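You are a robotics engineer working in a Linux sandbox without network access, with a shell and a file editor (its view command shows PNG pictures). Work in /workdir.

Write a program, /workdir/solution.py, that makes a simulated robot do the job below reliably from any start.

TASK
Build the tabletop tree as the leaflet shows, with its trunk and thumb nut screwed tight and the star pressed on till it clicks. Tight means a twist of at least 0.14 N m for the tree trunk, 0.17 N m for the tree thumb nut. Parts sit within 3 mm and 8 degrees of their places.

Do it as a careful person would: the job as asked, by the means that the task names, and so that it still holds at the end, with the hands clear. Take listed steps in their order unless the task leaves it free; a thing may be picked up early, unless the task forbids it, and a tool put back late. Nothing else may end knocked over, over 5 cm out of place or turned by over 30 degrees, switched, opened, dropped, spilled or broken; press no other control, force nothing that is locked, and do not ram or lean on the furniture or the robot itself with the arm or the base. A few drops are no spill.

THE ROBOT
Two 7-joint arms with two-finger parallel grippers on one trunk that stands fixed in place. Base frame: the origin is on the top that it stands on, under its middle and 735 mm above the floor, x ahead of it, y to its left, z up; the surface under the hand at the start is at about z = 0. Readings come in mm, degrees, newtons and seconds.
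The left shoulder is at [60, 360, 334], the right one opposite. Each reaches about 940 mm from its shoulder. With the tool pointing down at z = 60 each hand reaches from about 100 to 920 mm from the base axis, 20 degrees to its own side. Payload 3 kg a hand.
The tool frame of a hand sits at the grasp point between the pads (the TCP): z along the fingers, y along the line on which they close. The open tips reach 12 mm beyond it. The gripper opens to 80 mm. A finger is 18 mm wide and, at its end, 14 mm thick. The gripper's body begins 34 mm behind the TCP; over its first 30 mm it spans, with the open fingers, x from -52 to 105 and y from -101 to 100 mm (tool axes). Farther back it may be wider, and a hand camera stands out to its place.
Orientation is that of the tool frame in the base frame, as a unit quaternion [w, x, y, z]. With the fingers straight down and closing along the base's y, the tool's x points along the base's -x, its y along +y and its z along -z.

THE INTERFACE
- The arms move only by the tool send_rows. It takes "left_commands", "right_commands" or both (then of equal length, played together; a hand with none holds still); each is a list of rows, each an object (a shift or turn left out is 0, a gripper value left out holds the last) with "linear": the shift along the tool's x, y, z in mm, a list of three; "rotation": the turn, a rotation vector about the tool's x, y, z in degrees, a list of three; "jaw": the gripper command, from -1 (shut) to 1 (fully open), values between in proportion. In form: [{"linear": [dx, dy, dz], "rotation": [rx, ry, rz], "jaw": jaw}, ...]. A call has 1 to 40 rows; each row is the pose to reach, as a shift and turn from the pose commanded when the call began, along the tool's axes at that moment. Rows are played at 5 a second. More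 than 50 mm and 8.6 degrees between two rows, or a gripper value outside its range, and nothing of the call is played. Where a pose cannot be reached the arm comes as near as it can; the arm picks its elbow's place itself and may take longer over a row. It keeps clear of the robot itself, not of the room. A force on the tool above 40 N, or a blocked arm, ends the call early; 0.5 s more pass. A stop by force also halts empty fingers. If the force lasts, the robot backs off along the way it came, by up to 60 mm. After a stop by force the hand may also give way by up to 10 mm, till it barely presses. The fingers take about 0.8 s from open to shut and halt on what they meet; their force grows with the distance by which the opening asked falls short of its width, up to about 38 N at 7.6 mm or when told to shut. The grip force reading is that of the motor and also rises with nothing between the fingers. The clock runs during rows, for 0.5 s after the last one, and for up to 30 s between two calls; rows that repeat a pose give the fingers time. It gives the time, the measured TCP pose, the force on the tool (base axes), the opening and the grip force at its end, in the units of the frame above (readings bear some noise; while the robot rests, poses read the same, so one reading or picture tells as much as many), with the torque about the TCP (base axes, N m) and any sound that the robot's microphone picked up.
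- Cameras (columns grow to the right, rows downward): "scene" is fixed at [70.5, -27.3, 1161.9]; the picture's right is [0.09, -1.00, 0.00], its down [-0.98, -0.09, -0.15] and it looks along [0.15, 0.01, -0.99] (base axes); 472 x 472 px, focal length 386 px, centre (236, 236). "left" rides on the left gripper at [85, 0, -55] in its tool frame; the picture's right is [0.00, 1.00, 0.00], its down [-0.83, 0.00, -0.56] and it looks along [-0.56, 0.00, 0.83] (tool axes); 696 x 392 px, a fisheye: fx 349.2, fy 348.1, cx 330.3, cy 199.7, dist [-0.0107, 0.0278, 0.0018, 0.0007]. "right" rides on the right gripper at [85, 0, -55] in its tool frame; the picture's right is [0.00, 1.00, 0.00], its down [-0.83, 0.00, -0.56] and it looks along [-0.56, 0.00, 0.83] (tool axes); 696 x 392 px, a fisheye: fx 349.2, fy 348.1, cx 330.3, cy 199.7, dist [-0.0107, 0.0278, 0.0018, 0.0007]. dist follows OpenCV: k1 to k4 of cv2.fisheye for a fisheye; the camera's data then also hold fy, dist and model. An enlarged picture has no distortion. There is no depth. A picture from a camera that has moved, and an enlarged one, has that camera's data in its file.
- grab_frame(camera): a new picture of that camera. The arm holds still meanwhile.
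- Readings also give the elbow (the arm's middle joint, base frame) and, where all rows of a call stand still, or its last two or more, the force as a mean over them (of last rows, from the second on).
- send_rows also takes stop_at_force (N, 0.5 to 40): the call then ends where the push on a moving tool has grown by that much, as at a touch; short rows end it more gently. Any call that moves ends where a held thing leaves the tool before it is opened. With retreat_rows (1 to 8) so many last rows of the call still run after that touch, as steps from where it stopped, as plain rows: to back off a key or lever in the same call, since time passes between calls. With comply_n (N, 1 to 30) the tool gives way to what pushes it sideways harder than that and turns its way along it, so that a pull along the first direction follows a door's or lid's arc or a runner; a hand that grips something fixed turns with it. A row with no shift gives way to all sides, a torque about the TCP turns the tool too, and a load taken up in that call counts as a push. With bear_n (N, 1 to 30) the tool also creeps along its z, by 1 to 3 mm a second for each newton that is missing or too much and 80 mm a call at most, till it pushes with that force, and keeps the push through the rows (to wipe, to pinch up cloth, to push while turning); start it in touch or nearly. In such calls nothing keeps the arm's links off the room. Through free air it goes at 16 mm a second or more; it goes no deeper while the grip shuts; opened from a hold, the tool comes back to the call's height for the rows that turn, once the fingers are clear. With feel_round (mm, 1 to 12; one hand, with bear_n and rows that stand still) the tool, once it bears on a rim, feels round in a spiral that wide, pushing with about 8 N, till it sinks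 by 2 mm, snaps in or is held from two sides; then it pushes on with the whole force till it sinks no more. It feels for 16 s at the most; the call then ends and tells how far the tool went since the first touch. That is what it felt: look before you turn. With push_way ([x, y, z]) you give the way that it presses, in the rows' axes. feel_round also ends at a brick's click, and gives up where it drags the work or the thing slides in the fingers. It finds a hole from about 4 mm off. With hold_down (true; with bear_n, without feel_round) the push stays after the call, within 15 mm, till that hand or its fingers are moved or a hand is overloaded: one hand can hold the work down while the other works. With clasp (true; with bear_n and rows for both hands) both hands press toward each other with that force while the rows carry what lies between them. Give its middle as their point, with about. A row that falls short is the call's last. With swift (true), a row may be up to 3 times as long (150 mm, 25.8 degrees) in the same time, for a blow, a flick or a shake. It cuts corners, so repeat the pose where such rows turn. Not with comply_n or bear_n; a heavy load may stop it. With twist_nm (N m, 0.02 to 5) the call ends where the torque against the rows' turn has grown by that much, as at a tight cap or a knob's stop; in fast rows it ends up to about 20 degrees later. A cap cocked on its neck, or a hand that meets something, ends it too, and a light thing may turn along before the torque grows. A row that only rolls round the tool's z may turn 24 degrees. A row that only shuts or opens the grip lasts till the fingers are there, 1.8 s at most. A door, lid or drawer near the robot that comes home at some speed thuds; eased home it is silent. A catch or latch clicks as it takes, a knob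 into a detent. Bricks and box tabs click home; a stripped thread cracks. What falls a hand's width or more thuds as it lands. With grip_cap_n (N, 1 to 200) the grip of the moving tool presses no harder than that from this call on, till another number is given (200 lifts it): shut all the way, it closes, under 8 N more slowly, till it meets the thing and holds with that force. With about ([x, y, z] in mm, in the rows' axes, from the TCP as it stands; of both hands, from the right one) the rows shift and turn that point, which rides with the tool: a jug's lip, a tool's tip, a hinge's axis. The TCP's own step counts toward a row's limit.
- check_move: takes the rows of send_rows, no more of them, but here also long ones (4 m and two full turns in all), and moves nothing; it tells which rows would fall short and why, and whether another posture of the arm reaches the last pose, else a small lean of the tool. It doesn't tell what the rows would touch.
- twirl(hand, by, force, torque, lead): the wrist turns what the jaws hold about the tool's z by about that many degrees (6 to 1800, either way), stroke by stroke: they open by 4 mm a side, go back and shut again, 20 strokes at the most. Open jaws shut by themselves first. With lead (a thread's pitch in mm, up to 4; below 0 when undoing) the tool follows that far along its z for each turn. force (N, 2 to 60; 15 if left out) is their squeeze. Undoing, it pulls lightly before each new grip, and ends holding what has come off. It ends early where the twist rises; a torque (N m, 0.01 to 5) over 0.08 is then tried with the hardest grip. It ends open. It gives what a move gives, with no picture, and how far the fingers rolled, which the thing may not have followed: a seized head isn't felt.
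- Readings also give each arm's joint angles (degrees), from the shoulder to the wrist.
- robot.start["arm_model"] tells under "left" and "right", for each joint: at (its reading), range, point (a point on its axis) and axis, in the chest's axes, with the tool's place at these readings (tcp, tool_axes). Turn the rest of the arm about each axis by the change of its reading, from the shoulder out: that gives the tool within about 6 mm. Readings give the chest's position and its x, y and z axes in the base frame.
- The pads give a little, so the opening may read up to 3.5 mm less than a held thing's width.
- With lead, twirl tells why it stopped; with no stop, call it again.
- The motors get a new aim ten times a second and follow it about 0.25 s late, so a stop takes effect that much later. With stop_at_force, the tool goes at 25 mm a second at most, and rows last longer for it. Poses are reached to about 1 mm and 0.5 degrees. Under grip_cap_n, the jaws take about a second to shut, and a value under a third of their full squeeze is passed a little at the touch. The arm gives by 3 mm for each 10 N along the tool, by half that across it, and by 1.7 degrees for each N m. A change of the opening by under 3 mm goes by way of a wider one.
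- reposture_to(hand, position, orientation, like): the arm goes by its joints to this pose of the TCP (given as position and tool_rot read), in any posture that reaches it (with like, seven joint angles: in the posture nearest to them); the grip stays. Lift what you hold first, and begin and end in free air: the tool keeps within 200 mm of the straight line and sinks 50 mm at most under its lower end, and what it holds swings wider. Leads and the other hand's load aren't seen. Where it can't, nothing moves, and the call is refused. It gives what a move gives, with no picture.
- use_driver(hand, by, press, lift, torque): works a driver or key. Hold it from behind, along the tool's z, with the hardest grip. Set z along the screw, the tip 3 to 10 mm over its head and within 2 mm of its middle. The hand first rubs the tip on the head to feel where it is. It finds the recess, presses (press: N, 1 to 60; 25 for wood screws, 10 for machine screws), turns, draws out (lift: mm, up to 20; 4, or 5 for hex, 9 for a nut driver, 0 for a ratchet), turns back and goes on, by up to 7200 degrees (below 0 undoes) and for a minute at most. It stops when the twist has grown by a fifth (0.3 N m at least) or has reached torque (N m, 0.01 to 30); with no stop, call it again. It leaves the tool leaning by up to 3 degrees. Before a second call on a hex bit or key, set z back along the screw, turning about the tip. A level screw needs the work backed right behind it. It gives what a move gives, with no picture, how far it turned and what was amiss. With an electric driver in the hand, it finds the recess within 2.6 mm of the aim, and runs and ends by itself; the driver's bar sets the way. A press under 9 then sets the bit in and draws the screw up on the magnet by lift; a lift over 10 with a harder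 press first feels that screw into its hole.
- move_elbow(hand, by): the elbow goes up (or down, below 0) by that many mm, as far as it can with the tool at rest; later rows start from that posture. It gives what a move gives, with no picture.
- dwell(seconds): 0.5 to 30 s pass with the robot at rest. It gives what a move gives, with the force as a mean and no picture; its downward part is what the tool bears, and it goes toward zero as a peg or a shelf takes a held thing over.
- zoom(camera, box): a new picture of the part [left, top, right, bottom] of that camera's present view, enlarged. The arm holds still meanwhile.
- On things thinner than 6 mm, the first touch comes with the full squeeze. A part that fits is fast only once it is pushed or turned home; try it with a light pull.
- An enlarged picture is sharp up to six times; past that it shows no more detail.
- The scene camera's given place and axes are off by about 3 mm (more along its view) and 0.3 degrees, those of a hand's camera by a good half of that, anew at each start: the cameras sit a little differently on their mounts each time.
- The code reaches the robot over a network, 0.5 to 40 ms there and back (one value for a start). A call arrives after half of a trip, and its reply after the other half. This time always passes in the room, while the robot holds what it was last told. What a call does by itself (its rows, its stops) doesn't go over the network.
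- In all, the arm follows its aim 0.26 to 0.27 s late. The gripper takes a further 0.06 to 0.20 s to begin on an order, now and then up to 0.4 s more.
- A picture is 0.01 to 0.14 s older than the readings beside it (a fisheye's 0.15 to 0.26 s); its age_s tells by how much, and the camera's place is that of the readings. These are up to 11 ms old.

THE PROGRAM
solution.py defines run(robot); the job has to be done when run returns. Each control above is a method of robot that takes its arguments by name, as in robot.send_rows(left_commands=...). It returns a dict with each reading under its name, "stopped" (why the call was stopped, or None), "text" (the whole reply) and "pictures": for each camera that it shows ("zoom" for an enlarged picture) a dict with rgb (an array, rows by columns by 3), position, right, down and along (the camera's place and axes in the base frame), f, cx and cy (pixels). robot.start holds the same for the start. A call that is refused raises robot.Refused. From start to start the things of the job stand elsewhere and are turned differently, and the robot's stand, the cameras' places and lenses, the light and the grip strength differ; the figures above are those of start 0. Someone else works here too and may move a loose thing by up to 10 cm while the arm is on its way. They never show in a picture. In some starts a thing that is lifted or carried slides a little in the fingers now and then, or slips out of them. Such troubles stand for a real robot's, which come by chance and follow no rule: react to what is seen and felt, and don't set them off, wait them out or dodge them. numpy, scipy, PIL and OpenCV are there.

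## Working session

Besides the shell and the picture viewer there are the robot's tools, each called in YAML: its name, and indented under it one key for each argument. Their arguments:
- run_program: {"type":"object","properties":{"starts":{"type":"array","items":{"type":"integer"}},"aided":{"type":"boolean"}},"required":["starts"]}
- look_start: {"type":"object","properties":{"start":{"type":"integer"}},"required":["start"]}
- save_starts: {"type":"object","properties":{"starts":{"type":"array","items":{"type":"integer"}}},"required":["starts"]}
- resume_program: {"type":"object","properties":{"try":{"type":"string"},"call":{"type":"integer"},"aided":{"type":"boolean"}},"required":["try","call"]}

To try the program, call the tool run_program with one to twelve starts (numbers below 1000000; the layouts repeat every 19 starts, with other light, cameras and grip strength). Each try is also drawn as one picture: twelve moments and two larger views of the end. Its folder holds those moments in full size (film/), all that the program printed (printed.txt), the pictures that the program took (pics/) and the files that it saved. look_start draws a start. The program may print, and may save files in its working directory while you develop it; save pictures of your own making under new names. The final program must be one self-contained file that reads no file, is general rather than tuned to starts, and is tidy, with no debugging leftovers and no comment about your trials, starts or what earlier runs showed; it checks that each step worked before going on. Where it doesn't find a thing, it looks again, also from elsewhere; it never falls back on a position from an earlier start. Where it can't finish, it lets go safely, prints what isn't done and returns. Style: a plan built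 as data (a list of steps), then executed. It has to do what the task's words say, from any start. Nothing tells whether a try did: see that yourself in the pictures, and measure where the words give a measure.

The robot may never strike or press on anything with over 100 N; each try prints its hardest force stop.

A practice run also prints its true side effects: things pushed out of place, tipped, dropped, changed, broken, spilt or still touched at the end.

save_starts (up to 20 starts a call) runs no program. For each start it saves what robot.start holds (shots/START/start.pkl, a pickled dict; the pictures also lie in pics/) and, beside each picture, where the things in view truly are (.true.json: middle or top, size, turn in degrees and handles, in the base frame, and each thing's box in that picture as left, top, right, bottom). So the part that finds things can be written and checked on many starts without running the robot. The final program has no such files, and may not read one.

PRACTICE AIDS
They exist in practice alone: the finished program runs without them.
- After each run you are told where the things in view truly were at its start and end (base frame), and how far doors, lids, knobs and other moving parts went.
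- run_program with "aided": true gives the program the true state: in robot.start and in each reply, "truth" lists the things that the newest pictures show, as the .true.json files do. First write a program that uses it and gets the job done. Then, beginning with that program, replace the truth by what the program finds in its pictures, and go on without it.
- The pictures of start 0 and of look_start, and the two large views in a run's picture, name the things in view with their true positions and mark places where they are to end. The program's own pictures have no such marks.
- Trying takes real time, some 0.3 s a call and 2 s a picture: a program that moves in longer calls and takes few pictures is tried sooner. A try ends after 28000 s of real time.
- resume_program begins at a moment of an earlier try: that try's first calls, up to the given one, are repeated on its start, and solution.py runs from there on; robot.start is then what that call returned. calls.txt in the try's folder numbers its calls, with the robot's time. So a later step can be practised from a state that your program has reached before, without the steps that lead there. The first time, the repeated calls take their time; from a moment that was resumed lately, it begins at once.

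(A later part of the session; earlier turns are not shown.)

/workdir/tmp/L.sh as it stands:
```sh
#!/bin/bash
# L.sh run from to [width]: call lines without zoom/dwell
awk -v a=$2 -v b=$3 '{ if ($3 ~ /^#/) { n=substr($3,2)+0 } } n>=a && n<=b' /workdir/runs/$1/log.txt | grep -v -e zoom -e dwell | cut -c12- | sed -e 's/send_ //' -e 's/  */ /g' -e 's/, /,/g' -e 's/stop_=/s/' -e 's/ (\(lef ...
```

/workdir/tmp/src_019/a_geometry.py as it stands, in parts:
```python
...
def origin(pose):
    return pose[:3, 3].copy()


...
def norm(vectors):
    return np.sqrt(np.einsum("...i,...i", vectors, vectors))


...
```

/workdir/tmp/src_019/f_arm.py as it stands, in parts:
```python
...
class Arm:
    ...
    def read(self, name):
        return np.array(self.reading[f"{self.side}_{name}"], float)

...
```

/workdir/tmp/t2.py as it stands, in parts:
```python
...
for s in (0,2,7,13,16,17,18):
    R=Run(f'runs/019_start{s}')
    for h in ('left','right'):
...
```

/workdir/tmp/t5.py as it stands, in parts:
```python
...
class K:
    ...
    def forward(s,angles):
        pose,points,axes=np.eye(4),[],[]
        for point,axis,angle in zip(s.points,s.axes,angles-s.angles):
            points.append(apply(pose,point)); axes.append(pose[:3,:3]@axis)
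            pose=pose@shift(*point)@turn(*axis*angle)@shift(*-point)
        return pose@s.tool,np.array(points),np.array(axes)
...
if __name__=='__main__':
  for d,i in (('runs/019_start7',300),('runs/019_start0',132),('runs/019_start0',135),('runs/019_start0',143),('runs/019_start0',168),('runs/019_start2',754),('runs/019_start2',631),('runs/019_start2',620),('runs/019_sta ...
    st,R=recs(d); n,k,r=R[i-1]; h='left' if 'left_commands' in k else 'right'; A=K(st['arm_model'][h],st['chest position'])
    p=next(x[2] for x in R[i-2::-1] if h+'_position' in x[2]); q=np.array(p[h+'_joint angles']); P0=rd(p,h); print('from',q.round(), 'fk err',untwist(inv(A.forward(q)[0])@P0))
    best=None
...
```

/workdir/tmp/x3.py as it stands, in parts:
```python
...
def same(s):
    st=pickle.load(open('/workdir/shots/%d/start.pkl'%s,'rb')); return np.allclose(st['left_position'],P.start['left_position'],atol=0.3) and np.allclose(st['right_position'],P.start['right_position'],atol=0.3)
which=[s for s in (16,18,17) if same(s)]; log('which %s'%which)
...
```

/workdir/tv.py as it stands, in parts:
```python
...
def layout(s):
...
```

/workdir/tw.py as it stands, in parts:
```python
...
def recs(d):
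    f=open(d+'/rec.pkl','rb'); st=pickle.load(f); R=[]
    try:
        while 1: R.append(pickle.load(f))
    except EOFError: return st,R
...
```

```bash
cd /workdir && tmp/L.sh 019_start13 430 999 170 | cut -c1-170 | head -48
```

```text
 #430 r n1 p[432.1,88.9,25.2] F[-0.1,1.0,-0.4] Tz0.02 gap22.0 j-34 
 #431 r n3 p[431.9,89.2,45.4] F[-0.1,0.0,0.2] Tz-0.03 gap22.0 j-36 
take [cpu 3.0] bead
 #432 r n9 p[444.7,-8.2,168.0] F[-0.2,0.4,-0.3] Tz0.01 gap22.0 j-34 
 #435 r n3 p[368.5,-27.3,166.2] F[0.1,0.5,0.4] Tz0.00 gap22.0 j-29 
sight_tip [cpu 2.5] base [416.4 -53. 21.6] y0.0 err [-1.6 1. -5.4] yaw -80.0 tilt 0.0/0 tyaw -100.0 agr [0.7,0.65] trunk err [-1.6 1. -0.9] yaw 76.0 tilt 0.0/0
sight_held [cpu 0.3] change [-1.5 0. -0.1 0. 0.1 0. ] err [-0.2 1.2 -0.7] yaw 71.9 tilt 0.1/1 agr [0.69,0.71]
 #439 r n10 p[414.9,-48.0,256.4] F[-0.6,0.4,-0.2] Tz0.02 gap22.0 j-39 
 #440 r n2 p[415.6,-48.6,251.2] F[-0.2,0.0,0.4] Tz-0.01 gap22.0 j-39 
 #441 r n10 s3.5 p[415.1,-48.1,248.0] F[0.0,-0.1,0.9] Tz-0.02 gap22.0 j-39 ST 7: FORCE
 #442 r n2 p[415.0,-48.3,249.9] F[-0.4,-0.1,0.0] Tz0.02 gap22.0 j-39 
 #443 r n10 s3.5 p[415.4,-47.7,248.2] F[0.2,0.3,0.6] Tz0.02 gap22.0 j-39 ST 6: FORCE
 #444 r n2 p[417.0,-48.5,249.2] F[-0.2,0.1,0.0] Tz0.02 gap22.0 j-39 
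 #445 r n9 s3.5 p[417.1,-48.1,242.5] F[-0.3,0.1,-0.1] Tz0.01 gap22.0 j-38 
enter [cpu 3.9] right c4.5 hold[ 4.8 0. 15.9 -0. 36.1 -0. ] w24 at[417.9 -53. 128.6] short0 peck [1.5 0. 0. ]
 #446 r n19 s8 p[416.8,-48.4,219.9] F[-0.1,-0.5,0.9] Tz-0.03 gap22.0 j-37 ST 7: FORCE
 #447 r n15 s8 p[416.9,-48.4,219.9] F[0.0,-0.5,0.7] Tz0.02 gap22.0 j-37 ST 2: FORCE
 #448 r n15 s8 p[416.8,-48.4,219.9] F[-0.5,-0.3,0.9] Tz0.01 gap22.0 j-37 ST 2: FORCE
 #449 r n15 s8 p[416.9,-48.3,219.9] F[-0.3,-0.1,0.3] Tz0.01 gap22.0 j-37 ST 2: FORCE
 #450 r n15 s8 p[417.0,-48.3,219.9] F[-0.6,-1.8,1.6] Tz-0.02 gap22.0 j-37 ST 2: FORCE
 #451 r n15 s8 p[416.8,-48.3,219.9] F[0.4,-0.9,0.6] Tz-0.02 gap22.0 j-37 ST 2: FORCE
 #452 r n1 p[416.4,-48.7,219.7] F[0.1,-0.5,0.4] Tz0.02 gap32.2 j-37 
 #453 r n9 p[445.7,-4.1,220.3] F[-0.5,-0.5,-1.1] Tz-0.01 gap32.2 j-37 
 #456 r n9 p[334.7,-70.9,230.8] F[-0.1,-0.9,0.0] Tz-0.01 gap32.2 j-34 
find_on_rod [cpu 0.6] False bead None miss None like [0.06,0.0]
PRINT bead: it is not on the tree
 #459 r n2 p[335.0,-71.2,271.3] F[-0.6,0.2,0.3] Tz0.01 gap32.2 j-37 
 #460 r n4 p[335.1,-71.0,400.3] F[-0.3,-1.1,0.4] Tz-0.01 gap32.2 j-45 
 #461 repos r n0 p[329.4,-400.6,700.2] F[0.1,0.4,-0.9] Tz-0.04 gap32.2 j-5 
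 #462 l n11 p[544.5,228.9,433.5] F[0.7,0.4,-0.6] Tz-0.02 gap79.8 j13 
 #466 l n7 p[303.9,231.8,433.8] F[0.3,0.1,0.9] Tz-0.01 gap79.8 j16 
 #470 repos l n0 p[330.5,400.3,700.5] F[-0.5,-0.1,-0.6] Tz-0.04 gap79.8 j-5 
 #471 r n11 p[545.7,-228.4,433.6] F[0.8,0.0,-0.2] Tz-0.01 gap79.6 j13 
 #475 r n7 p[307.2,-228.7,434.5] F[-0.3,-0.4,-0.3] Tz0.01 gap79.6 j16 
find_on_rod [cpu 0.4] False bead None miss None like [0.0,0.0]
look_for [cpu 74.6] base [418. -55. 22.] | bead [515. 564. 13.] | short dark bough [540. 240. 22.] | short pale bough [ 305. -389. 22.] | bead [345. 53. 16.] | shortest d
improve [cpu 2.7] bead: take None / put None
HANDOVER
hand_over TROUBLE no way to take it
PRINT bead: no way to take it
carry_out [cpu 92.0] False
 #479 repos r n0 p[330.0,-400.6,700.2] F[0.5,-0.1,0.2] Tz-0.01 gap79.6 j-5 
PRINT Not done: bead,short dark bough,short pale bough,bead,shortest dark bough,shortest pale bough,thumb nut,star
END cpu 217 rss 318
```

```bash
cd /workdir && tmp/L.sh 019_start7 316 999 190 | cut -c1-190 | tail -n +14 | head -40
```

```text
 #331 l n15 p[505.1,-85.1,216.3] F[0.2,-0.4,0.2] Tz0.01 gap13.0 j-84 stops so far: 1
 #334 l n11 p[333.1,-86.4,217.0] F[-0.2,-0.5,-0.1] Tz-0.02 gap13.0 j-58 stops so far: 1
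sight_tip [cpu 2.3] base [ 420.7 -109.8 22.4] y0.0 err [-0.3 -0.8 -4.6] yaw -89.0 tilt 0.0/0 tyaw -91.0 agr [0.5,0.5] trunk err [-0.3 -0.8 -0.1] yaw 68.0 tilt 0.0/0
sight_held [cpu 0.2] change [ 0.3 -0.1 0.2 0. -0.2 0.2] err [-0.6 -0.8 0.6] yaw 0.2 tilt 0.5/0 agr [0.82,0.77]
 #338 l n9 p[419.7,-50.8,256.6] F[0.2,0.0,-0.3] Tz-0.01 gap13.0 j-56 stops so far: 1
 #339 l n2 p[420.7,-51.6,250.5] F[0.1,-0.1,1.1] Tz0.00 gap13.0 j-56 stops so far: 1
 #340 l n10 s3.5 p[421.7,-52.5,242.9] F[-0.1,1.3,0.3] Tz0.01 gap13.0 j-54 stops so far: 1
enter [cpu 3.6] left c0.0 hold[-58.5 -0.1 16. 0. -20.2 -0.2] w14 at[ 420.7 -109.8 103.4] short0 peck [0. 0. 0.]
 #341 l n24 s8 p[422.5,-52.4,219.1] F[-1.1,2.2,-0.3] Tz0.01 gap13.1 j-48 stops so far: 1 | ST 7: FORCE
 #342 l n20 s8 p[421.8,-53.0,217.2] F[0.1,1.7,0.1] Tz0.01 gap13.1 j-48 stops so far: 1 | ST 2: FORCE
 #343 l n19 s8 p[422.3,-53.0,215.6] F[-0.6,2.3,-1.0] Tz-0.04 gap13.1 j-48 stops so far: 1 | ST 2: FORCE
 #344 l n19 s8 p[421.4,-53.7,214.6] F[-0.4,-1.5,-1.5] Tz-0.01 gap13.1 j-46 stops so far: 1 | ST 3: FORCE
 #345 l n19 s8 p[421.6,-54.2,213.4] F[-1.1,-0.5,-0.4] Tz-0.04 gap13.1 j-46 stops so far: 1 | ST 3: FORCE
 #346 l n18 s8 p[421.4,-54.6,212.4] F[0.5,-1.3,0.7] Tz0.00 gap13.1 j-45 stops so far: 1 | ST 3: FORCE
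 #347 l n1 p[420.9,-53.7,212.3] F[-0.3,0.1,0.5] Tz0.01 gap23.6 j-45 stops so far: 1
 #348 l n2 p[381.6,-55.9,209.7] F[0.4,0.6,-0.1] Tz0.02 gap23.6 j-44 stops so far: 1
 #351 l n3 p[462.1,-51.7,213.9] F[0.6,-0.7,0.0] Tz0.02 gap23.6 j-42 stops so far: 1
find_on_rod [cpu 2.1] True long dark bough [ 419.3 -113.6 116.2] y94.3 err [ 0.3 -0.6 0.2] yaw 0.3 tilt 0.1/0 miss [-3.8 1.4 -0.2 -0. -0. 4.3] like [0.36,0.85]
PRINT long dark bough: it does not sit in its place
carry_out [cpu 19.3] False
 #354 l n2 p[460.9,-53.9,253.4] F[-0.3,0.4,0.0] Tz-0.01 gap23.6 j-44 stops so far: 1
 #355 l n5 p[460.6,-56.3,399.9] F[-0.1,0.6,0.0] Tz0.03 gap23.6 j-42 stops so far: 1
 #356 repos l n0 p[329.9,400.3,700.0] F[0.2,0.3,-0.1] Tz0.00 gap23.6 j-5 stops so far: 1
PRINT Not done: long dark bough,long pale bough,bead,short dark bough,short pale bough,bead,shortest dark bough,shortest pale bough,thumb nut,star
END cpu 111 rss 316
```

```bash
cd /workdir && cat > tmp/t4.py <<'E'
import sys; sys.argv=['x']; __name__='m'
exec(open('/workdir/tmp/t5.py').read())
def segs(A,q):
    T,p,a=A.forward(np.array(q,float)); z=T[:3,2]; t=origin(T); fl=t-z*((t-p[5])@z)
    return {'up':(p[1],p[3]),'fore':(p[3],p[5]),'wr':(p[5],fl),'fl':(fl,t-100*z),'hand':(t-65*z-70*T[:3,1],t-65*z+70*T[:3,1]),'fing':(t-65*z,t)}
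def dist(a,b):
    u=np.linspace(0,1,25)[:,None]; return norm((a[0]+(a[1]-a[0])*u)[:,None]-(b[0]+(b[1]-b[0])*u)).min()
def rep(d,i,tag):
    st,R=recs(d); r=R[i-1][2]; S={h:segs(K(st['arm_model'][h],st['chest position']),r[h+'_joint angles']) for h in ('left','right')}
    D=sorted((round(dist(a,b)),'L'+m,'R'+n) for m,a in S['left'].items() for n,b in S['right'].items())
    print(tag,d[5:],i,np.round(r['left_position']),np.round(r['right_position']),D[:4])
for d,i in (('runs/018_start16',104),('runs/019_start0',60),('runs/019_start18',57),('runs/019_start18',107),('runs/019_start2',757)): rep(d,i,'REFUSED')
for s in (0,2,7,13,16,17,18):
    d=f'runs/019_start{s}'; st,R=recs(d); tw=[i for i,r in enumerate(R,1) if r[0]=='twirl'][1]
    rep(d,tw-1,'ok')
from collections import Counter
print(Counter(tuple(origin(layout(s)[1].pose)[:2].round()) for s in range(19)))
E
python3 tmp/t4.py | sed -e "s/np.float64//g" -e "s/'//g"
```

```text
REFUSED 018_start16 104 [ 156. -216.  248.] [ 330. -400.  700.] [(163, Lhand, Rup), (173, Lfl, Rup), (174, Lfing, Rup), (194, Lwr, Rup)]
REFUSED 019_start0 60 [ 400. -166.  287.] [ 421. -209.   50.] [(142, Lhand, Rfore), (156, Lfing, Rfore), (159, Lfl, Rfore), (166, Lhand, Rwr)]
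REFUSED 019_start18 57 [ 407. -168.  290.] [ 422. -208.   50.] [(144, Lhand, Rfore), (153, Lfing, Rfore), (159, Lfl, Rfore), (166, Lfing, Rwr)]
REFUSED 019_start18 107 [ 399. -162.  302.] [ 417. -200.   49.] [(142, Lhand, Rfore), (151, Lfing, Rfore), (157, Lfl, Rfore), (169, Lfing, Rwr)]
REFUSED 019_start2 757 [330. 400. 700.] [236. 151.  97.] [(199, Lup, Rfl), (199, Lup, Rwr), (266, Lup, Rfore), (276, Lup, Rhand)]
ok 019_start0 64 [ 373. -154.  225.] [ 421. -209.   50.] [(143, Lhand, Rfore), (150, Lhand, Rwr), (174, Lfl, Rfore), (177, Lfing, Rfore)]
ok 019_start2 64 [419.  43. 224.] [473.  -8.  49.] [(184, Lfing, Rfing), (185, Lfing, Rhand), (186, Lhand, Rfore), (186, Lhand, Rwr)]
ok 019_start7 81 [ 419. -114.  225.] [ 474. -158.   49.] [(161, Lhand, Rfore), (164, Lhand, Rwr), (178, Lfing, Rfore), (178, Lfl, Rfore)]
ok 019_start13 64 [416. -55. 224.] [ 469. -109.   49.] [(178, Lhand, Rfore), (178, Lhand, Rwr), (184, Lfing, Rfing), (185, Lfing, Rhand)]
ok 019_start16 64 [ 426. -106.  222.] [ 471. -156.   49.] [(166, Lhand, Rfore), (168, Lhand, Rwr), (177, Lfing, Rfing), (178, Lfing, Rhand)]
ok 019_start17 76 [ 367. -109.  224.] [ 419. -159.   50.] [(145, Lhand, Rfore), (149, Lhand, Rwr), (181, Lfing, Rfing), (182, Lfing, Rhand)]
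ok 019_start18 64 [ 371. -160.  221.] [ 422. -208.   50.] [(137, Lhand, Rfore), (144, Lhand, Rwr), (169, Lfl, Rfore), (172, Lwr, Rfore)]
Counter({((420.0), (-110.0)): 5, ((370.0), (-60.0)): 3, ((420.0), (-60.0)): 3, ((370.0), (-160.0)): 2, ((420.0), (40.0)): 2, ((370.0), (40.0)): 2, ((420.0), (-10.0)): 1, ((370.0), (-110.0)): 1})
```

```bash
cd /workdir; ls; ls runs | tail -5; cat src/a_*.py src/b_*.py src/e_*.py
```

```text
__pycache__
build.py
dev.py
devlog.py
mont.py
pics
runs
shots
solution.py
src
start0
tmp
tv.py
tw.py
019_start16
019_start17
019_start18
019_start2
019_start7
"""Builds the tabletop tree with two arms, from the pictures of the hand cameras.

Lengths are in mm, angles in degrees, poses are 4 x 4 matrices in the base frame.
"""
import collections
import contextlib
import functools
import itertools
from dataclasses import dataclass, field, replace

import cv2
import numpy as np
from scipy.spatial import ConvexHull
from scipy.spatial.transform import Rotation

# ---------------------------------------------------------------- poses


def make_pose(axes, place):
    pose = np.eye(4)
    pose[:3, :3], pose[:3, 3] = axes, place
    return pose


def shift(x=0.0, y=0.0, z=0.0):
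    return make_pose(np.eye(3), (x, y, z))


def twist(step):
    """The pose of a shift and a rotation vector, given as six numbers."""
    return make_pose(cv2.Rodrigues(np.radians(np.array(step[3:], float)))[0], step[:3])


def untwist(pose):
    return np.r_[pose[:3, 3], Rotation.from_matrix(pose[:3, :3]).as_rotvec(degrees=True)]


def turn(x=0.0, y=0.0, z=0.0):
    return twist([0, 0, 0, x, y, z])


def inv(pose):
    return make_pose(pose[:3, :3].T, -pose[:3, :3].T @ pose[:3, 3])


def apply(pose, points):
    return np.asarray(points, float) @ pose[:3, :3].T + pose[:3, 3]


def origin(pose):
    return pose[:3, 3].copy()


def heading(pose):
    return np.degrees(np.arctan2(pose[1, 0], pose[0, 0]))


def lean(pose):
    return np.degrees(np.arccos(np.clip(pose[2, 2], -1, 1)))


def wrap(angle, period=360):
    return (angle + period / 2) % period - period / 2


def first(item):
    return item[0]


def norm(vectors):
    return np.sqrt(np.einsum("...i,...i", vectors, vectors))


def unit(vectors):
    return vectors / (norm(vectors)[..., None] + 1e-12)


def pointing(yaw, pitch):
    """Fingers down, the camera behind them as seen along yaw. Pitch raises the camera."""
    return turn(z=yaw) @ turn(y=180 + pitch)


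# ---------------------------------------------------------------- shapes


def line(start, end, spacing):
    """Samples of a straight edge, each a point and a direction."""
    start, end = np.array(start, float), np.array(end, float)
    count = max(1, round(norm(end - start) / spacing))
    points = start + np.outer((np.arange(count) + 0.5) / count, end - start)
    return np.stack([points, np.tile(unit(end - start), (count, 1))], 1)


def ring(radius, z, count=48):
    """Samples of a round edge about the z axis."""
    angle = np.arange(count) * 2 * np.pi / count
    cos, sin = np.cos(angle), np.sin(angle)
    return np.stack([np.c_[radius * cos, radius * sin, 0 * cos + z], np.c_[-sin, cos, 0 * cos]], 1)


def drum(radius, low, high):
    return np.vstack([ring(radius, z, 16)[:, 0] for z in (low, high)])


def box(xs, ys, zs):
    return np.stack(np.meshgrid(xs, ys, zs), -1).reshape(-1, 3).astype(float)


def slab(profile, half):
    """The corners of a profile in x and z that is drawn out along y."""
    return np.array([(x, y, z) for x, z in profile for y in (-half, half)], float)


def slab_edges(profile, half, spacing):
    edges = []
    for (x0, z0), (x1, z1) in zip(profile, profile[1:] + profile[:1]):
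        edges += [line((x0, y, z0), (x1, y, z1), spacing) for y in (-half, half)]
        edges.append(line((x0, -half, z0), (x0, half, z0), spacing))
    return edges


def surface(corners, spacing):
    """Points spread over a convex solid."""
    points = []
    for a, b, c in corners[ConvexHull(corners).simplices]:
        count = int(max(norm(b - a), norm(c - a), norm(c - b)) / spacing * 2) + 1
        u, v = np.array(np.triu_indices(count + 1)) / count
        points.append(a + np.outer(u, b - a) + np.outer(1 - v, c - a))
    points = np.vstack([corners, *points])
    return points[np.unique(np.round(points / spacing), axis=0, return_index=True)[1]]


class Shape:
    """Convex solids, the edges that show in a picture, and barrels whose sides show too.

    A dark shape is known to be darker than what lies around it.
    """

    def __init__(self, solids, edges=(), barrels=(), dark=False, spacing=4.0):
        self.planes = [np.unique(ConvexHull(s).equations.round(5), axis=0) for s in solids]
        self.edges = np.vstack([np.zeros((0, 2, 3)), *edges])
        points = np.vstack([*solids, self.edges[:, 0]])
        self.corners = points[ConvexHull(points).vertices]
        self.skin = np.vstack([surface(s, spacing) for s in solids])
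        self.middle = (self.corners.min(0) + self.corners.max(0)) / 2
        self.radius = norm(self.corners - self.middle).max()
        self.barrels, self.dark = barrels, dark

    def outline(self, eye):
        """The edge samples that are seen from eye."""
        edges = [self.edges]
        for ends, count in self.barrels:
            if norm(eye[:2]) > 2 * ends[0][0]:
                for side in (-1, 1):
                    angle = np.arctan2(eye[1], eye[0]) + side * np.arccos(ends[0][0] / norm(eye[:2]))
                    start, end = [(r * np.cos(angle), r * np.sin(angle), z) for r, z in ends[::side]]
                    edges.append(line(start, end, (ends[1][1] - ends[0][1]) / count))
        edges = np.vstack(edges)
        return edges[~self.hides(edges[:, 0], eye, -0.3)]

    def distance(self, points):
        """A lower bound of the distance from the shape to the nearest of some points, 30 mm at most."""
        points = points[((points > self.corners.min(0) - 30) & (points < self.corners.max(0) + 30)).all(1)]
        return min((planes[:, :3] @ points.T + planes[:, 3:]).max(0).min(initial=30) for planes in self.planes)

    def hides(self, points, eye, margin):
        """Which points lie behind the shape, grown by margin, as seen from eye."""
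        hidden = np.zeros(len(points), bool)
        if (norm(np.cross(unit(points - eye), self.middle - eye)) > self.radius + 5).all():
            return hidden
        for planes in self.planes:
            near = points @ planes[:, :3].T + planes[:, 3] - margin
            far = planes[:, :3] @ eye + planes[:, 3] - margin
            share = near / (near - far + 1e-12)
            enter = np.where(near > 0, np.where(far > 0, 2, share), 0).max(1)
            leave = np.where((near <= 0) & (far > 0), share, 1).min(1)
            hidden |= enter < leave
        return hidden


def turned_shape(low, high, *rings):
    """A round part whose side runs from low to high, with further rings; each is a radius and a height."""
    edges = [ring(radius, z) for radius, z in (low, high, *rings)]
    return Shape([np.vstack([ring(*end, 16)[:, 0] for end in (low, high)])], edges, [((low, high), 8)])


def bough_shape(length, notch_up):
    slope = [(length / 2, 0), (length / 2, 3.2), (length / 2 - 26, 26)]
    if notch_up:
        half, web = slope + [(9.4, 26), (7.4, 24), (7.4, 13)], (0, 13)
    else:
        half, web = [(7.4, 13), (7.4, 2), (9.4, 0)] + slope, (13, 26)
    profile = half + [(-x, z) for x, z in reversed(half)]
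    wings = [slab([(side * x, z) for x, z in half + [(7.4, 2 * web[0])]], 7) for side in (-1, 1)]
    edges = slab_edges(profile, 7, 3) + [ring(3.5, z, 24) for z in web]
    return Shape(wings + [box((-12, 12), (-7, 7), web)], edges)


def star_shape():
    angles, radii = np.radians(np.arange(10) * 36), np.tile([29.6, 13.3], 5)
    profile = list(zip(radii * np.sin(angles), 26 + radii * np.cos(angles)))
    rays = [slab([(0, 26), profile[i - 1], profile[i], profile[i + 1]], 5.9) for i in range(0, 10, 2)]
    return Shape(rays + [drum(5.5, 0, 16)], slab_edges(profile, 5.9, 2) + [ring(5.5, 0, 16)])


def rod_shape(low, top, count, *solids):
    """A 6 mm rod with a chamfered tip."""
    edges = [ring(1.9, top, 24), ring(2.9, top - 1.5, 32)]
    return [drum(2.9, low, top - 1.5), *solids], edges, [(((2.9, low), (2.9, top - 1.5)), count)]


def trunk_shape():
    solids, edges, barrels = rod_shape(FOOT_TOP, TRUNK_TOP, 70, drum(13.9, 0, FOOT_TOP))
    edges += [ring(13.9, 0), ring(13.9, FOOT_TOP)]
    return Shape(solids, edges, barrels + [(((13.9, 0), (13.9, FOOT_TOP)), 12)], spacing=3)


BASE_TOP, STUD_TOP, FOOT_TOP, TRUNK_TOP = 26, 10, 26, 197
BASE = Shape([drum(75, 0, BASE_TOP)], [ring(75, BASE_TOP, 120), ring(75, 0, 120)], dark=True, spacing=6)
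STUD = Shape(*rod_shape(0, STUD_TOP, 16))
ROD_TIP = Shape(*rod_shape(TRUNK_TOP - 60, TRUNK_TOP, 45))
TRUNK, STAR = trunk_shape(), star_shape()
COLLAR = turned_shape((27, 0), (25, 20), (15.2, 0), (15.2, 20))
BEAD = turned_shape((12, 0.8), (12, 13.2), (4.3, 0), (4.3, 14), (3.5, 0.8), (3.5, 13.2))
NUT = turned_shape((12.2, 0.6), (12.2, 9.4), (11.85, 0), (11.85, 10), (4.05, 0), (4.05, 10))
LEAFLET = Shape([slab([(0, 0), (193, 265), (205, 0)], 210)],
                [line((0, -210, 0), (0, 210, 0), 5)] + [line((0, y, 0), (193, y, 265), 5) for y in (-210, 210)],
                spacing=10)

PAD_EDGES = np.array([
    [(8.9, 1.5, 8.8), (8.9, 8.5, 8.85)], [(8.9, 9.25, 8), (8.9, 9.35, -5.4)],
    [(-8.6, 1, -6.1), (-8.6, 7, -6.25)], [(8.9, 14.05, 7.6), (8.9, 14.1, -2.9)],
    [(8.15, 8.2, -6.2), (-7.85, 8.2, -6.2)], [(-8.6, 8.25, -7.7), (-8.6, 12.05, -15.2)]])
PAD = 2.5  # the middle of a pad along the tool's z
HAND = Shape([
    np.vstack([box((-19, 19), (-102, 102), [-34]), box((-32, 32), (-102, 102), [-100])]),
    box((-52.5, -20), (-17, 17), (-44.5, -90)),
    slab([(25, -89), (68, -72), (68, -92), (25, -110)], 10),
    slab([(68, -72), (78, -59), (88, -52.5), (97, -49), (104.5, -60), (95, -92), (68, -92)], 16),
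    drum(46, -100, -160), box((-22, 22), (-100, 100), (-125, -160))], spacing=6)
FINGER_SOLIDS = [box((-9, 9), (0, 14.5), (-7, 12)),
                 np.vstack([box((-9, 9), (7.5, 16), [-7]), box((-10.5, 10.5), (14, 27), (-24, -36))])]
FINGER = Shape(FINGER_SOLIDS, spacing=3)
COLUMN = Shape([drum(95, 0, 410)], spacing=8)


def both_fingers(items, gap):
    return [(item + (0, gap / 2, 0)) * (1, side, 1) for item in items for side in (-1, 1)]


@functools.lru_cache(None)
def fingers(gap):
    return Shape(both_fingers(FINGER_SOLIDS, gap), spacing=30)


OPEN_PADS = Shape([drum(1, 0, 1)], [line(*edge, 0.5) for edge in both_fingers(PAD_EDGES, 80)])


# ---------------------------------------------------------------- the parts and how they can be held

UPRIGHT, ON_SIDE, UPSIDE_DOWN = np.eye(4), turn(x=90), turn(x=180)
HALF_TURNS, ALL_TURNS = [UPRIGHT, turn(z=180)], [turn(z=yaw) for yaw in range(0, 360, 15)]


@dataclass(eq=False)
class Hold:
    """The tool's pose in a part's frame, the width between the pads, and how much it is disliked."""
    tool: np.ndarray
    width: float
    cost: float = 0.0
    spare: float = 14.0

    @property
    def opening(self):
        return min(80, self.width + self.spare)

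    def clears(self, other):
        """Whether two hands can come to these holds, and leave them, without touching."""
        points = np.vstack([HAND.skin, *both_fingers([FINGER.skin], self.opening)])
        places = [inv(other.tool @ shift(z=-a)) @ self.tool @ shift(z=-b) for a, b in ((0, 0), (0, 25), (25, 0), (50, 0))]
        return all(shape.distance(apply(place, points)) > berth
                   for place in places for shape, berth in ((fingers(round(other.opening)), 5), (HAND, 12)))


@dataclass(eq=False)
class Part(Thing):
    twins: list = None  # the turns that leave it looking the same
    holds: list = None
    seat: np.ndarray = None  # its pose on the finished tree
    mouth: float = 0.0  # the height in it at which its hole begins
    fall: float = 0.0  # how far it may be left to slide down the rod
    screwed: bool = False
    placed: bool = False

    def __post_init__(self):
        self.holds = [hold for hold in self.holds if HAND.distance(apply(inv(hold.tool), self.shape.skin)) > 3]


def holds(pinches, pitches, liked=0, roll=0):
    """Holds with the pads' middle at (x, y, z, width, cost), closing along y or along y rolled about x."""
    return [Hold(shift(x, y, z) @ turn(x=roll) @ pointing(0, pitch) @ shift(z=-PAD), width,
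                 cost + abs(wrap(pitch - liked)) / 25)
            for x, y, z, width, cost in pinches for pitch in pitches]


def crosswise(grips):
    return [replace(hold, tool=turn(z=90) @ hold.tool) for hold in grips]


def round_part(name, colour, shape, level, fall=0):
    """A ring that goes on the rod. If it has far to go, the hand leans to let the rod pass."""
    width, _, height = np.ptp(shape.corners, axis=0)
    liked, grips = 36 if fall else 0, []
    for pitch in (0, 12, 24, 36, -15, -30):
        lowest = 1.6 + (12 - PAD) * np.cos(np.radians(pitch)) + 9 * abs(np.sin(np.radians(pitch)))
        grips += holds([(max(0, pitch) / 15, 0, max(lowest, 0.6 * height), width, 0)], [pitch], liked)
    grips += holds([(-4, 0, 0.6 * height, width, 0), (0, 0, height / 2, width, 1)], (-50, -60, -90), liked)
    ways = [UPRIGHT, shift(z=height) @ UPSIDE_DOWN]
    rests = resting(shape, UPRIGHT, ON_SIDE)
    if shape is COLLAR:
        grips += crosswise(holds([(0, 0, 6, width, 3)], (150, 180, 210), 180))
        ways, rests = [UPRIGHT], rests + resting(shape, UPSIDE_DOWN)
    return Part(shape, None, name, colour, rests, [way @ spin for way in ways for spin in ALL_TURNS], grips,
                shift(z=level), fall=fall, screwed=not fall)


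def bough(size, colour, length, level):
    shape = bough_shape(length, colour == "dark")
    offsets = [x for x in (21, 27, 33, 39, 45, 52, 59) if x <= length / 2 - 15]
    grips = holds([(-x, 0, 14.5, 14, x / 30) for x in offsets], (0, -10, -20, -30), -10)
    grips += holds([(side * x, 0, 14.5, 14, 1 + x / 30) for x in offsets[:4] for side in (-1, 1)], (15, 30), 15)
    grips += holds([(x, 0, 11.5, 14, 4) for x in (-26, 26)], (150, 180, 210), 180)
    ends = [side * x for side in (-1, 1) for x in {13, min(40, length / 2 - 29.5)}]
    for roll in (90, -90):
        grips += holds([(x, 4.5 * np.sign(-roll), 13, 26, 4) for x in ends], (-20, 0, 15, 30), 0, roll)
    return Part(shape, None, f"{size} {colour} bough", colour, resting(shape, UPRIGHT, ON_SIDE, UPSIDE_DOWN), HALF_TURNS,
                grips, shift(z=level) @ turn(z=90 * (colour == "dark")), mouth=13 * (colour == "pale"))


def trunk():
    grips = holds([(0, 0, TRUNK_TOP - 16.5, 6, 0)], [0]) + holds([(x, 0, z, 6, 2) for x in (0, -3) for z in (85, 105)], [-60])
    return Part(TRUNK, None, "trunk", "wood", resting(TRUNK, UPRIGHT, turn(x=-93.5)), ALL_TURNS, grips,
                shift(z=BASE_TOP), screwed=True)


def star():
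    grips = holds([(0, 0, 31, 12, 0)], (0, 15, 30, -15, -30)) + holds([(0, 0, 31, 12, 2)], (60, -60))
    grips += crosswise(holds([(x, 0, 35, 57, 4) for x in (-6, 6)], (-60, -90, -120, 60, 90, 120)))
    return Part(STAR, None, "star", "gold", [shift(z=8)] + resting(STAR, ON_SIDE), HALF_TURNS, grips,
                shift(z=BASE_TOP + TRUNK_TOP - 12) @ turn(z=90))


# ---------------------------------------------------------------- reach and clearance

ROW_SHIFT, ROW_TURN = 45, 8


class Reach:
    """Where an arm's elbow and wrist go, with the elbow up, and how near its joints come to their stops."""

    def __init__(self, model, chest):
        points, tcp = np.array(model["point"]), np.array(model["tcp"])
        self.shoulder = points[1] + chest
        self.upper, self.fore = norm(points[3] - points[1]), norm(points[4] - points[3])
        self.back = (tcp - points[5]) @ model["tool_axes"][2]
        self.aside = norm(np.cross(tcp - points[5], model["tool_axes"][2]))
        self.kink = np.arccos(abs(unit(points[4] - points[3]) @ model["axis"][4]))
        self.side = np.sign(self.shoulder[1])
        self.rolls = np.sort(np.array(model["range"][6]) * self.side)

    def solve(self, poses):
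        """For many poses: the strain (inf out of reach), the wrist's roll, and points along the arm."""
        ahead = poses[:, :3, 2]
        wrist = flange = poses[:, :3, 3] - self.back * ahead
        for _ in range(8):
            span, way = norm(wrist - self.shoulder), unit(wrist - self.shoulder)
            hinge = unit(np.cross((0, 0, 1), way))
            bend = np.arccos(np.clip((span ** 2 + self.fore ** 2 - self.upper ** 2) / (2 * span * self.fore), -1, 1))
            link, fore = (way * np.cos(a)[:, None] + np.cross(hinge, way) * np.sin(a)[:, None]
                          for a in (bend, bend + self.kink))
            out = unit(np.cross(ahead, np.cross(fore, ahead) + 0.5 * hinge))
            wrist = flange - self.aside * out
        axis = np.cross(out, ahead)
        flex = np.degrees(np.arctan2((fore * out).sum(1), (fore * ahead).sum(1)))
        roll = np.degrees(np.arctan2(-(poses[:, :3, 1] * out).sum(1), -(poses[:, :3, 0] * out).sum(1)))
        roll = self.rolls.mean() + wrap(roll - self.rolls.mean())
        room = np.array([(span - 240) / 55, (self.upper + self.fore - 12 - span) / 50, (flex + 20) / 25, (165 - flex) / 20,
                         (axis * hinge).sum(1) / 0.5, (roll - self.rolls[0] - 14) / 20, (self.rolls[1] - 14 - roll) / 20])
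        sound = (room > 0).all(0)
        elbow = wrist - self.fore * link
        balls = [flange + 30 * ahead, flange - 30 * ahead, wrist + 30 * axis, wrist - 30 * axis]
        balls += [wrist + (elbow - wrist) * share for share in np.linspace(0, 1, 6)]
        strain = (2 * (1 - room).clip(0) ** 2).sum(0) + abs(roll - self.rolls.mean()) / 600
        return np.where(sound, strain, np.inf), roll, np.stack(balls, 1)

    def wide(self, poses):
        """The poses, moved out to where a hand can pass either shoulder at any height."""
        poses = np.array(poses)
        away = poses[:, :2, 3] - abs(self.shoulder[:2]) * np.c_[np.ones(len(poses)), np.sign(poses[:, 1, 3])]
        way = unit(unit(away) + 0.8 * unit(self.shoulder[:2] - poses[:, :2, 3]))
        along = (away * way).sum(1)
        poses[:, :2, 3] += way * (np.sqrt(along ** 2 + (260 ** 2 - norm(away) ** 2).clip(0)) - along)[:, None]
        return poses

    def polar(self, pose, roll):
        """A pose as its bearing and distance from the shoulder, its height, its roll (near the given one) and swing."""
        x, y, _ = origin(pose) - self.shoulder
        bearing, tipped = np.degrees(np.arctan2(y, x)), pose @ inv(pointing(0, 0))
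        yaw = 2 * np.degrees(np.arctan2(*Rotation.from_matrix(tipped[:3, :3]).as_quat()[2:]))
        return np.r_[bearing, np.hypot(x, y), pose[2, 3], roll + wrap(yaw - bearing - roll),
                     untwist(turn(z=-yaw) @ tipped)[3:5]]

    def route(self, start, roll, goal):
        """Poses a row apart that lead round the shoulder to the goal, within the joints' ranges."""
        def poses(count, bow=0):
            steps = np.linspace(*ends, count + 1)
            steps[:, 1] += bow * np.sin(np.linspace(0, np.pi, count + 1))
            return np.array([shift(*self.shoulder[:2], z) @ turn(z=bearing) @ shift(distance) @ turn(z=spin) @ turn(*swing)
                             @ pointing(0, 0) for bearing, distance, z, spin, *swing in steps])

        ends = self.polar(start, roll), self.polar(goal, self.solve(goal[None])[1][0])
        rough = poses(20)
        count = int(20 * max(rows_between(a, b) for a, b in zip(rough, rough[1:]))) + 1
        routes = (poses(count, bow) for bow in (0, 40, 80)[:1 + 2 * (count > 4)])
        return min(routes, key=lambda route: self.solve(route)[0].clip(1.5, 9).sum().round())


def rows_between(start, goal, step=ROW_SHIFT):
    change = untwist(inv(start) @ goal)
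    return max(norm(change[:3]) / step, norm(change[3:]) / ROW_TURN)


class Space:
    """What an arm that comes from above has to keep clear of, as maps of heights for several berths."""
    BERTHS, COSTS, ARM = (3, 6, 11, 18), (2.5, 1.2, 0.5), 60

    def __init__(self, things, floor):
        def finer(heights):
            return np.kron(heights, np.ones((2, 2))).astype(np.float32)

        def walls(berth):
            return finer(np.where((floor.points(0)[..., :2] + berth > floor.high + (60, 0)).any(-1), 900, -99))

        def topped(tops, things):
            for thing in things:
                points = apply(thing.pose, np.vstack([thing.shape.skin, thing.shape.edges[:, 0]]))
                np.maximum.at(tops.reshape(-1), self.cells(*points.T[:2]), points[:, 2])
            return cv2.morphologyEx(tops, cv2.MORPH_CLOSE, np.ones((5, 5)))

        def roof(tops, berth, least):
            size = 2 * round(berth / 2) + 1
            grown = cv2.dilate(tops, cv2.getStructuringElement(cv2.MORPH_ELLIPSE, (size, size)))
            return np.maximum(grown + 0.7 * berth, ground + least)

        ground = finer(floor.heights)
        low = topped(np.where(ground == CLUTTER_TOP, ground, -99), [thing for thing in things if thing.shape is not COLUMN])
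        high = topped(np.maximum(low, walls(0)), [thing for thing in things if thing.shape is COLUMN])
        self.hand = [roof(high, berth, 4) for berth in self.BERTHS]
        self.tips = [roof(high, berth - 1.4, 1) for berth in self.BERTHS]
        self.arm = [np.maximum(roof(high, self.ARM, self.ARM), walls(110))]
        self.hand_air = [np.maximum(roof(low, 18, 4) + 10, CLUTTER_TOP)]
        self.arm_air = [roof(low, self.ARM, self.ARM)]

    @staticmethod
    def cells(x, y):
        rows, columns = 2 * np.array(Floor.CELLS)
        x, y = (((v - corner) / 2 + 1).astype(np.int32) for v, corner in zip((x, y), Floor.CORNER.tolist()))
        return x.clip(0, rows - 1) * columns + y.clip(0, columns - 1)

    def under(self, roofs, x, y, z):
        """For each roof, how far each row of points has to be raised to clear it."""
        cells = self.cells(x, y)
        return np.array([(roof.take(cells) - z).max(-1) for roof in roofs])

    def lifts(self, roofs, poses, shape):
        poses = poses.astype(np.float32)
        return self.under(roofs, *(poses[:, :3, :3] @ shape.skin.T.astype(np.float32) + poses[:, :3, 3:]).swapaxes(0, 1))

    def hand_lifts(self, tools, openings):
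        apart = np.tile(np.eye(4), (len(tools), 1, 1))
        apart[:, 1, 3] = np.asarray(openings) / 2
        return np.max([self.lifts(self.hand, tools, HAND)] +
                      [self.lifts(self.tips, tools @ side @ apart, FINGER) for side in HALF_TURNS], 0)

    def headroom(self, arm, tools):
        """How far each tool pose has to be raised for the arm to move sideways freely."""
        riders = [(HAND, UPRIGHT), *((FINGER, side @ shift(y=y)) for side in HALF_TURNS for y in (5, 20, 40))]
        riders += [(thing.shape, thing.pose) for thing in arm.riders(UPRIGHT)[1:]]
        lifts = [self.lifts(self.hand_air, tools @ pose, shape) for shape, pose in riders]
        return np.max(lifts + [self.under(self.arm_air, *arm.reach.solve(tools)[2].transpose(2, 0, 1))], 0)[0].clip(0)

    def rate(self, reach, tools, openings, slack=0.0, rises=(0, 80, 200)):
        """The cost of coming down to each tool pose, and how far above it, up to slack, the hand has to stop."""
        costs, shorts = np.where(tools[:, 2, 2] < -0.45, 0.0, np.inf), np.zeros(len(tools))
        solved = [reach.solve(shift(z=rise) @ tools) for rise in rises]
        costs += np.max([strain for strain, _, _ in solved], 0)
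        fine = np.isfinite(costs)
        lifts = self.hand_lifts(tools[fine], np.broadcast_to(openings, len(tools))[fine])
        short = np.maximum(lifts[0], self.under(self.arm, *solved[0][2][fine].transpose(2, 0, 1))[0]).clip(0)
        costs[fine] += np.where(short > slack, np.inf, np.minimum(short, 2) + short / 25 + self.COSTS @ (lifts[1:] > short))
        shorts[fine] = short
        return costs, shorts


@dataclass
class Way:
    """An arm and its hold on a part, the part's pose among its twins, and how far above that the hand stops."""
    cost: float
    arm: object
    hold: Hold
    pose: np.ndarray = None
    short: float = 0.0
    before: object = None

    @property
    def tool(self):
        return shift(z=self.short) @ self.pose @ self.hold.tool


def ways(before, space, pose, twins, slack=2.5):
    """Goes on from earlier ways, each with its arm and hold, to a pose of the part. The cheapest comes first."""
    poses, found = pose @ np.array(twins), []
    for arm in dict.fromkeys(way.arm for way in before):
        own = [way for way in before if way.arm is arm]
        tools = (poses @ np.array([way.hold.tool for way in own])[:, None]).reshape(-1, 4, 4)
        openings = np.repeat([way.hold.opening for way in own], len(poses))
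        costs, shorts = (v.reshape(len(own), -1) for v in space.rate(arm.reach, tools, openings, slack))
        found += [Way(way.cost + costs[i, best], arm, way.hold, poses[best], shorts[i, best], way)
                  for i, (way, best) in enumerate(zip(own, costs.argmin(1)))]
    return cheapest_first(found)


def cheapest_first(found):
    return sorted((way for way in found if np.isfinite(way.cost)), key=lambda way: way.cost)


def swung_ways(before, space, part):
    """Ways to take a part with the fingers at an angle to it, so that it swings into line as they shut."""
    found = []
    for way, skew in itertools.product(before, (0, 20, 40, 60)):
        grip, poses = shift(*origin(way.hold.tool @ shift(z=PAD))), []
        for twin, side in itertools.product(part.twins, {-skew, skew}):
            pads = shift(*origin(part.pose @ twin @ grip))
            swing = pads @ np.array([turn(z=yaw) for yaw in np.linspace(0, side, 5)]) @ inv(pads) @ part.pose @ twin
            if space.lifts(space.hand[:1], swing[1:], part.shape).max() < 12:
                poses += [swing[-1] @ grip @ turn(x=roll) @ inv(grip) for roll in (0, -18, 18)]
        if poses:
            slant = np.radians(skew)
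            hold = replace(way.hold, spare=way.hold.width * (1 / np.cos(slant) - 1) + 18 * np.tan(slant) + 16)
            found += ways([Way(way.cost + 1 + skew / 20, way.arm, hold)], space, UPRIGHT, poses, 8)
    return found


def meeting(takes, seatings):
    """The best way for the other hand to take a part over in the air, each hand coming from its own side."""
    poses = np.array([make_pose(axes, (400, 0, 420)) for axes in Rotation.create_group("I").as_matrix()])
    poses = np.vstack([poses @ twist([0, 0, 0, *off]) for off in grid(16, 16, 16, step=16)])

    def strains(way):
        tools = poses @ way.hold.tool
        across, down = -way.arm.reach.side * tools[:, 1, 2], -tools[:, 2, 2]
        return np.where((across > 0.5) & (down > 0.15), way.cost + way.arm.reach.solve(tools)[0] - down, np.inf)

    pairs = itertools.product(*([(way, strains(way)) for way in group] for group in (takes, seatings)))
    found = [Way((a + b).min(), taker.arm, taker.hold, poses[(a + b).argmin()], before=giver)
             for (giver, a), (taker, b) in pairs if giver.arm is not taker.arm]
    return next((way for way in cheapest_first(found) if way.hold.clears(way.before.hold)), None)


def least(found):
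    return found[0].cost if found else np.inf
```

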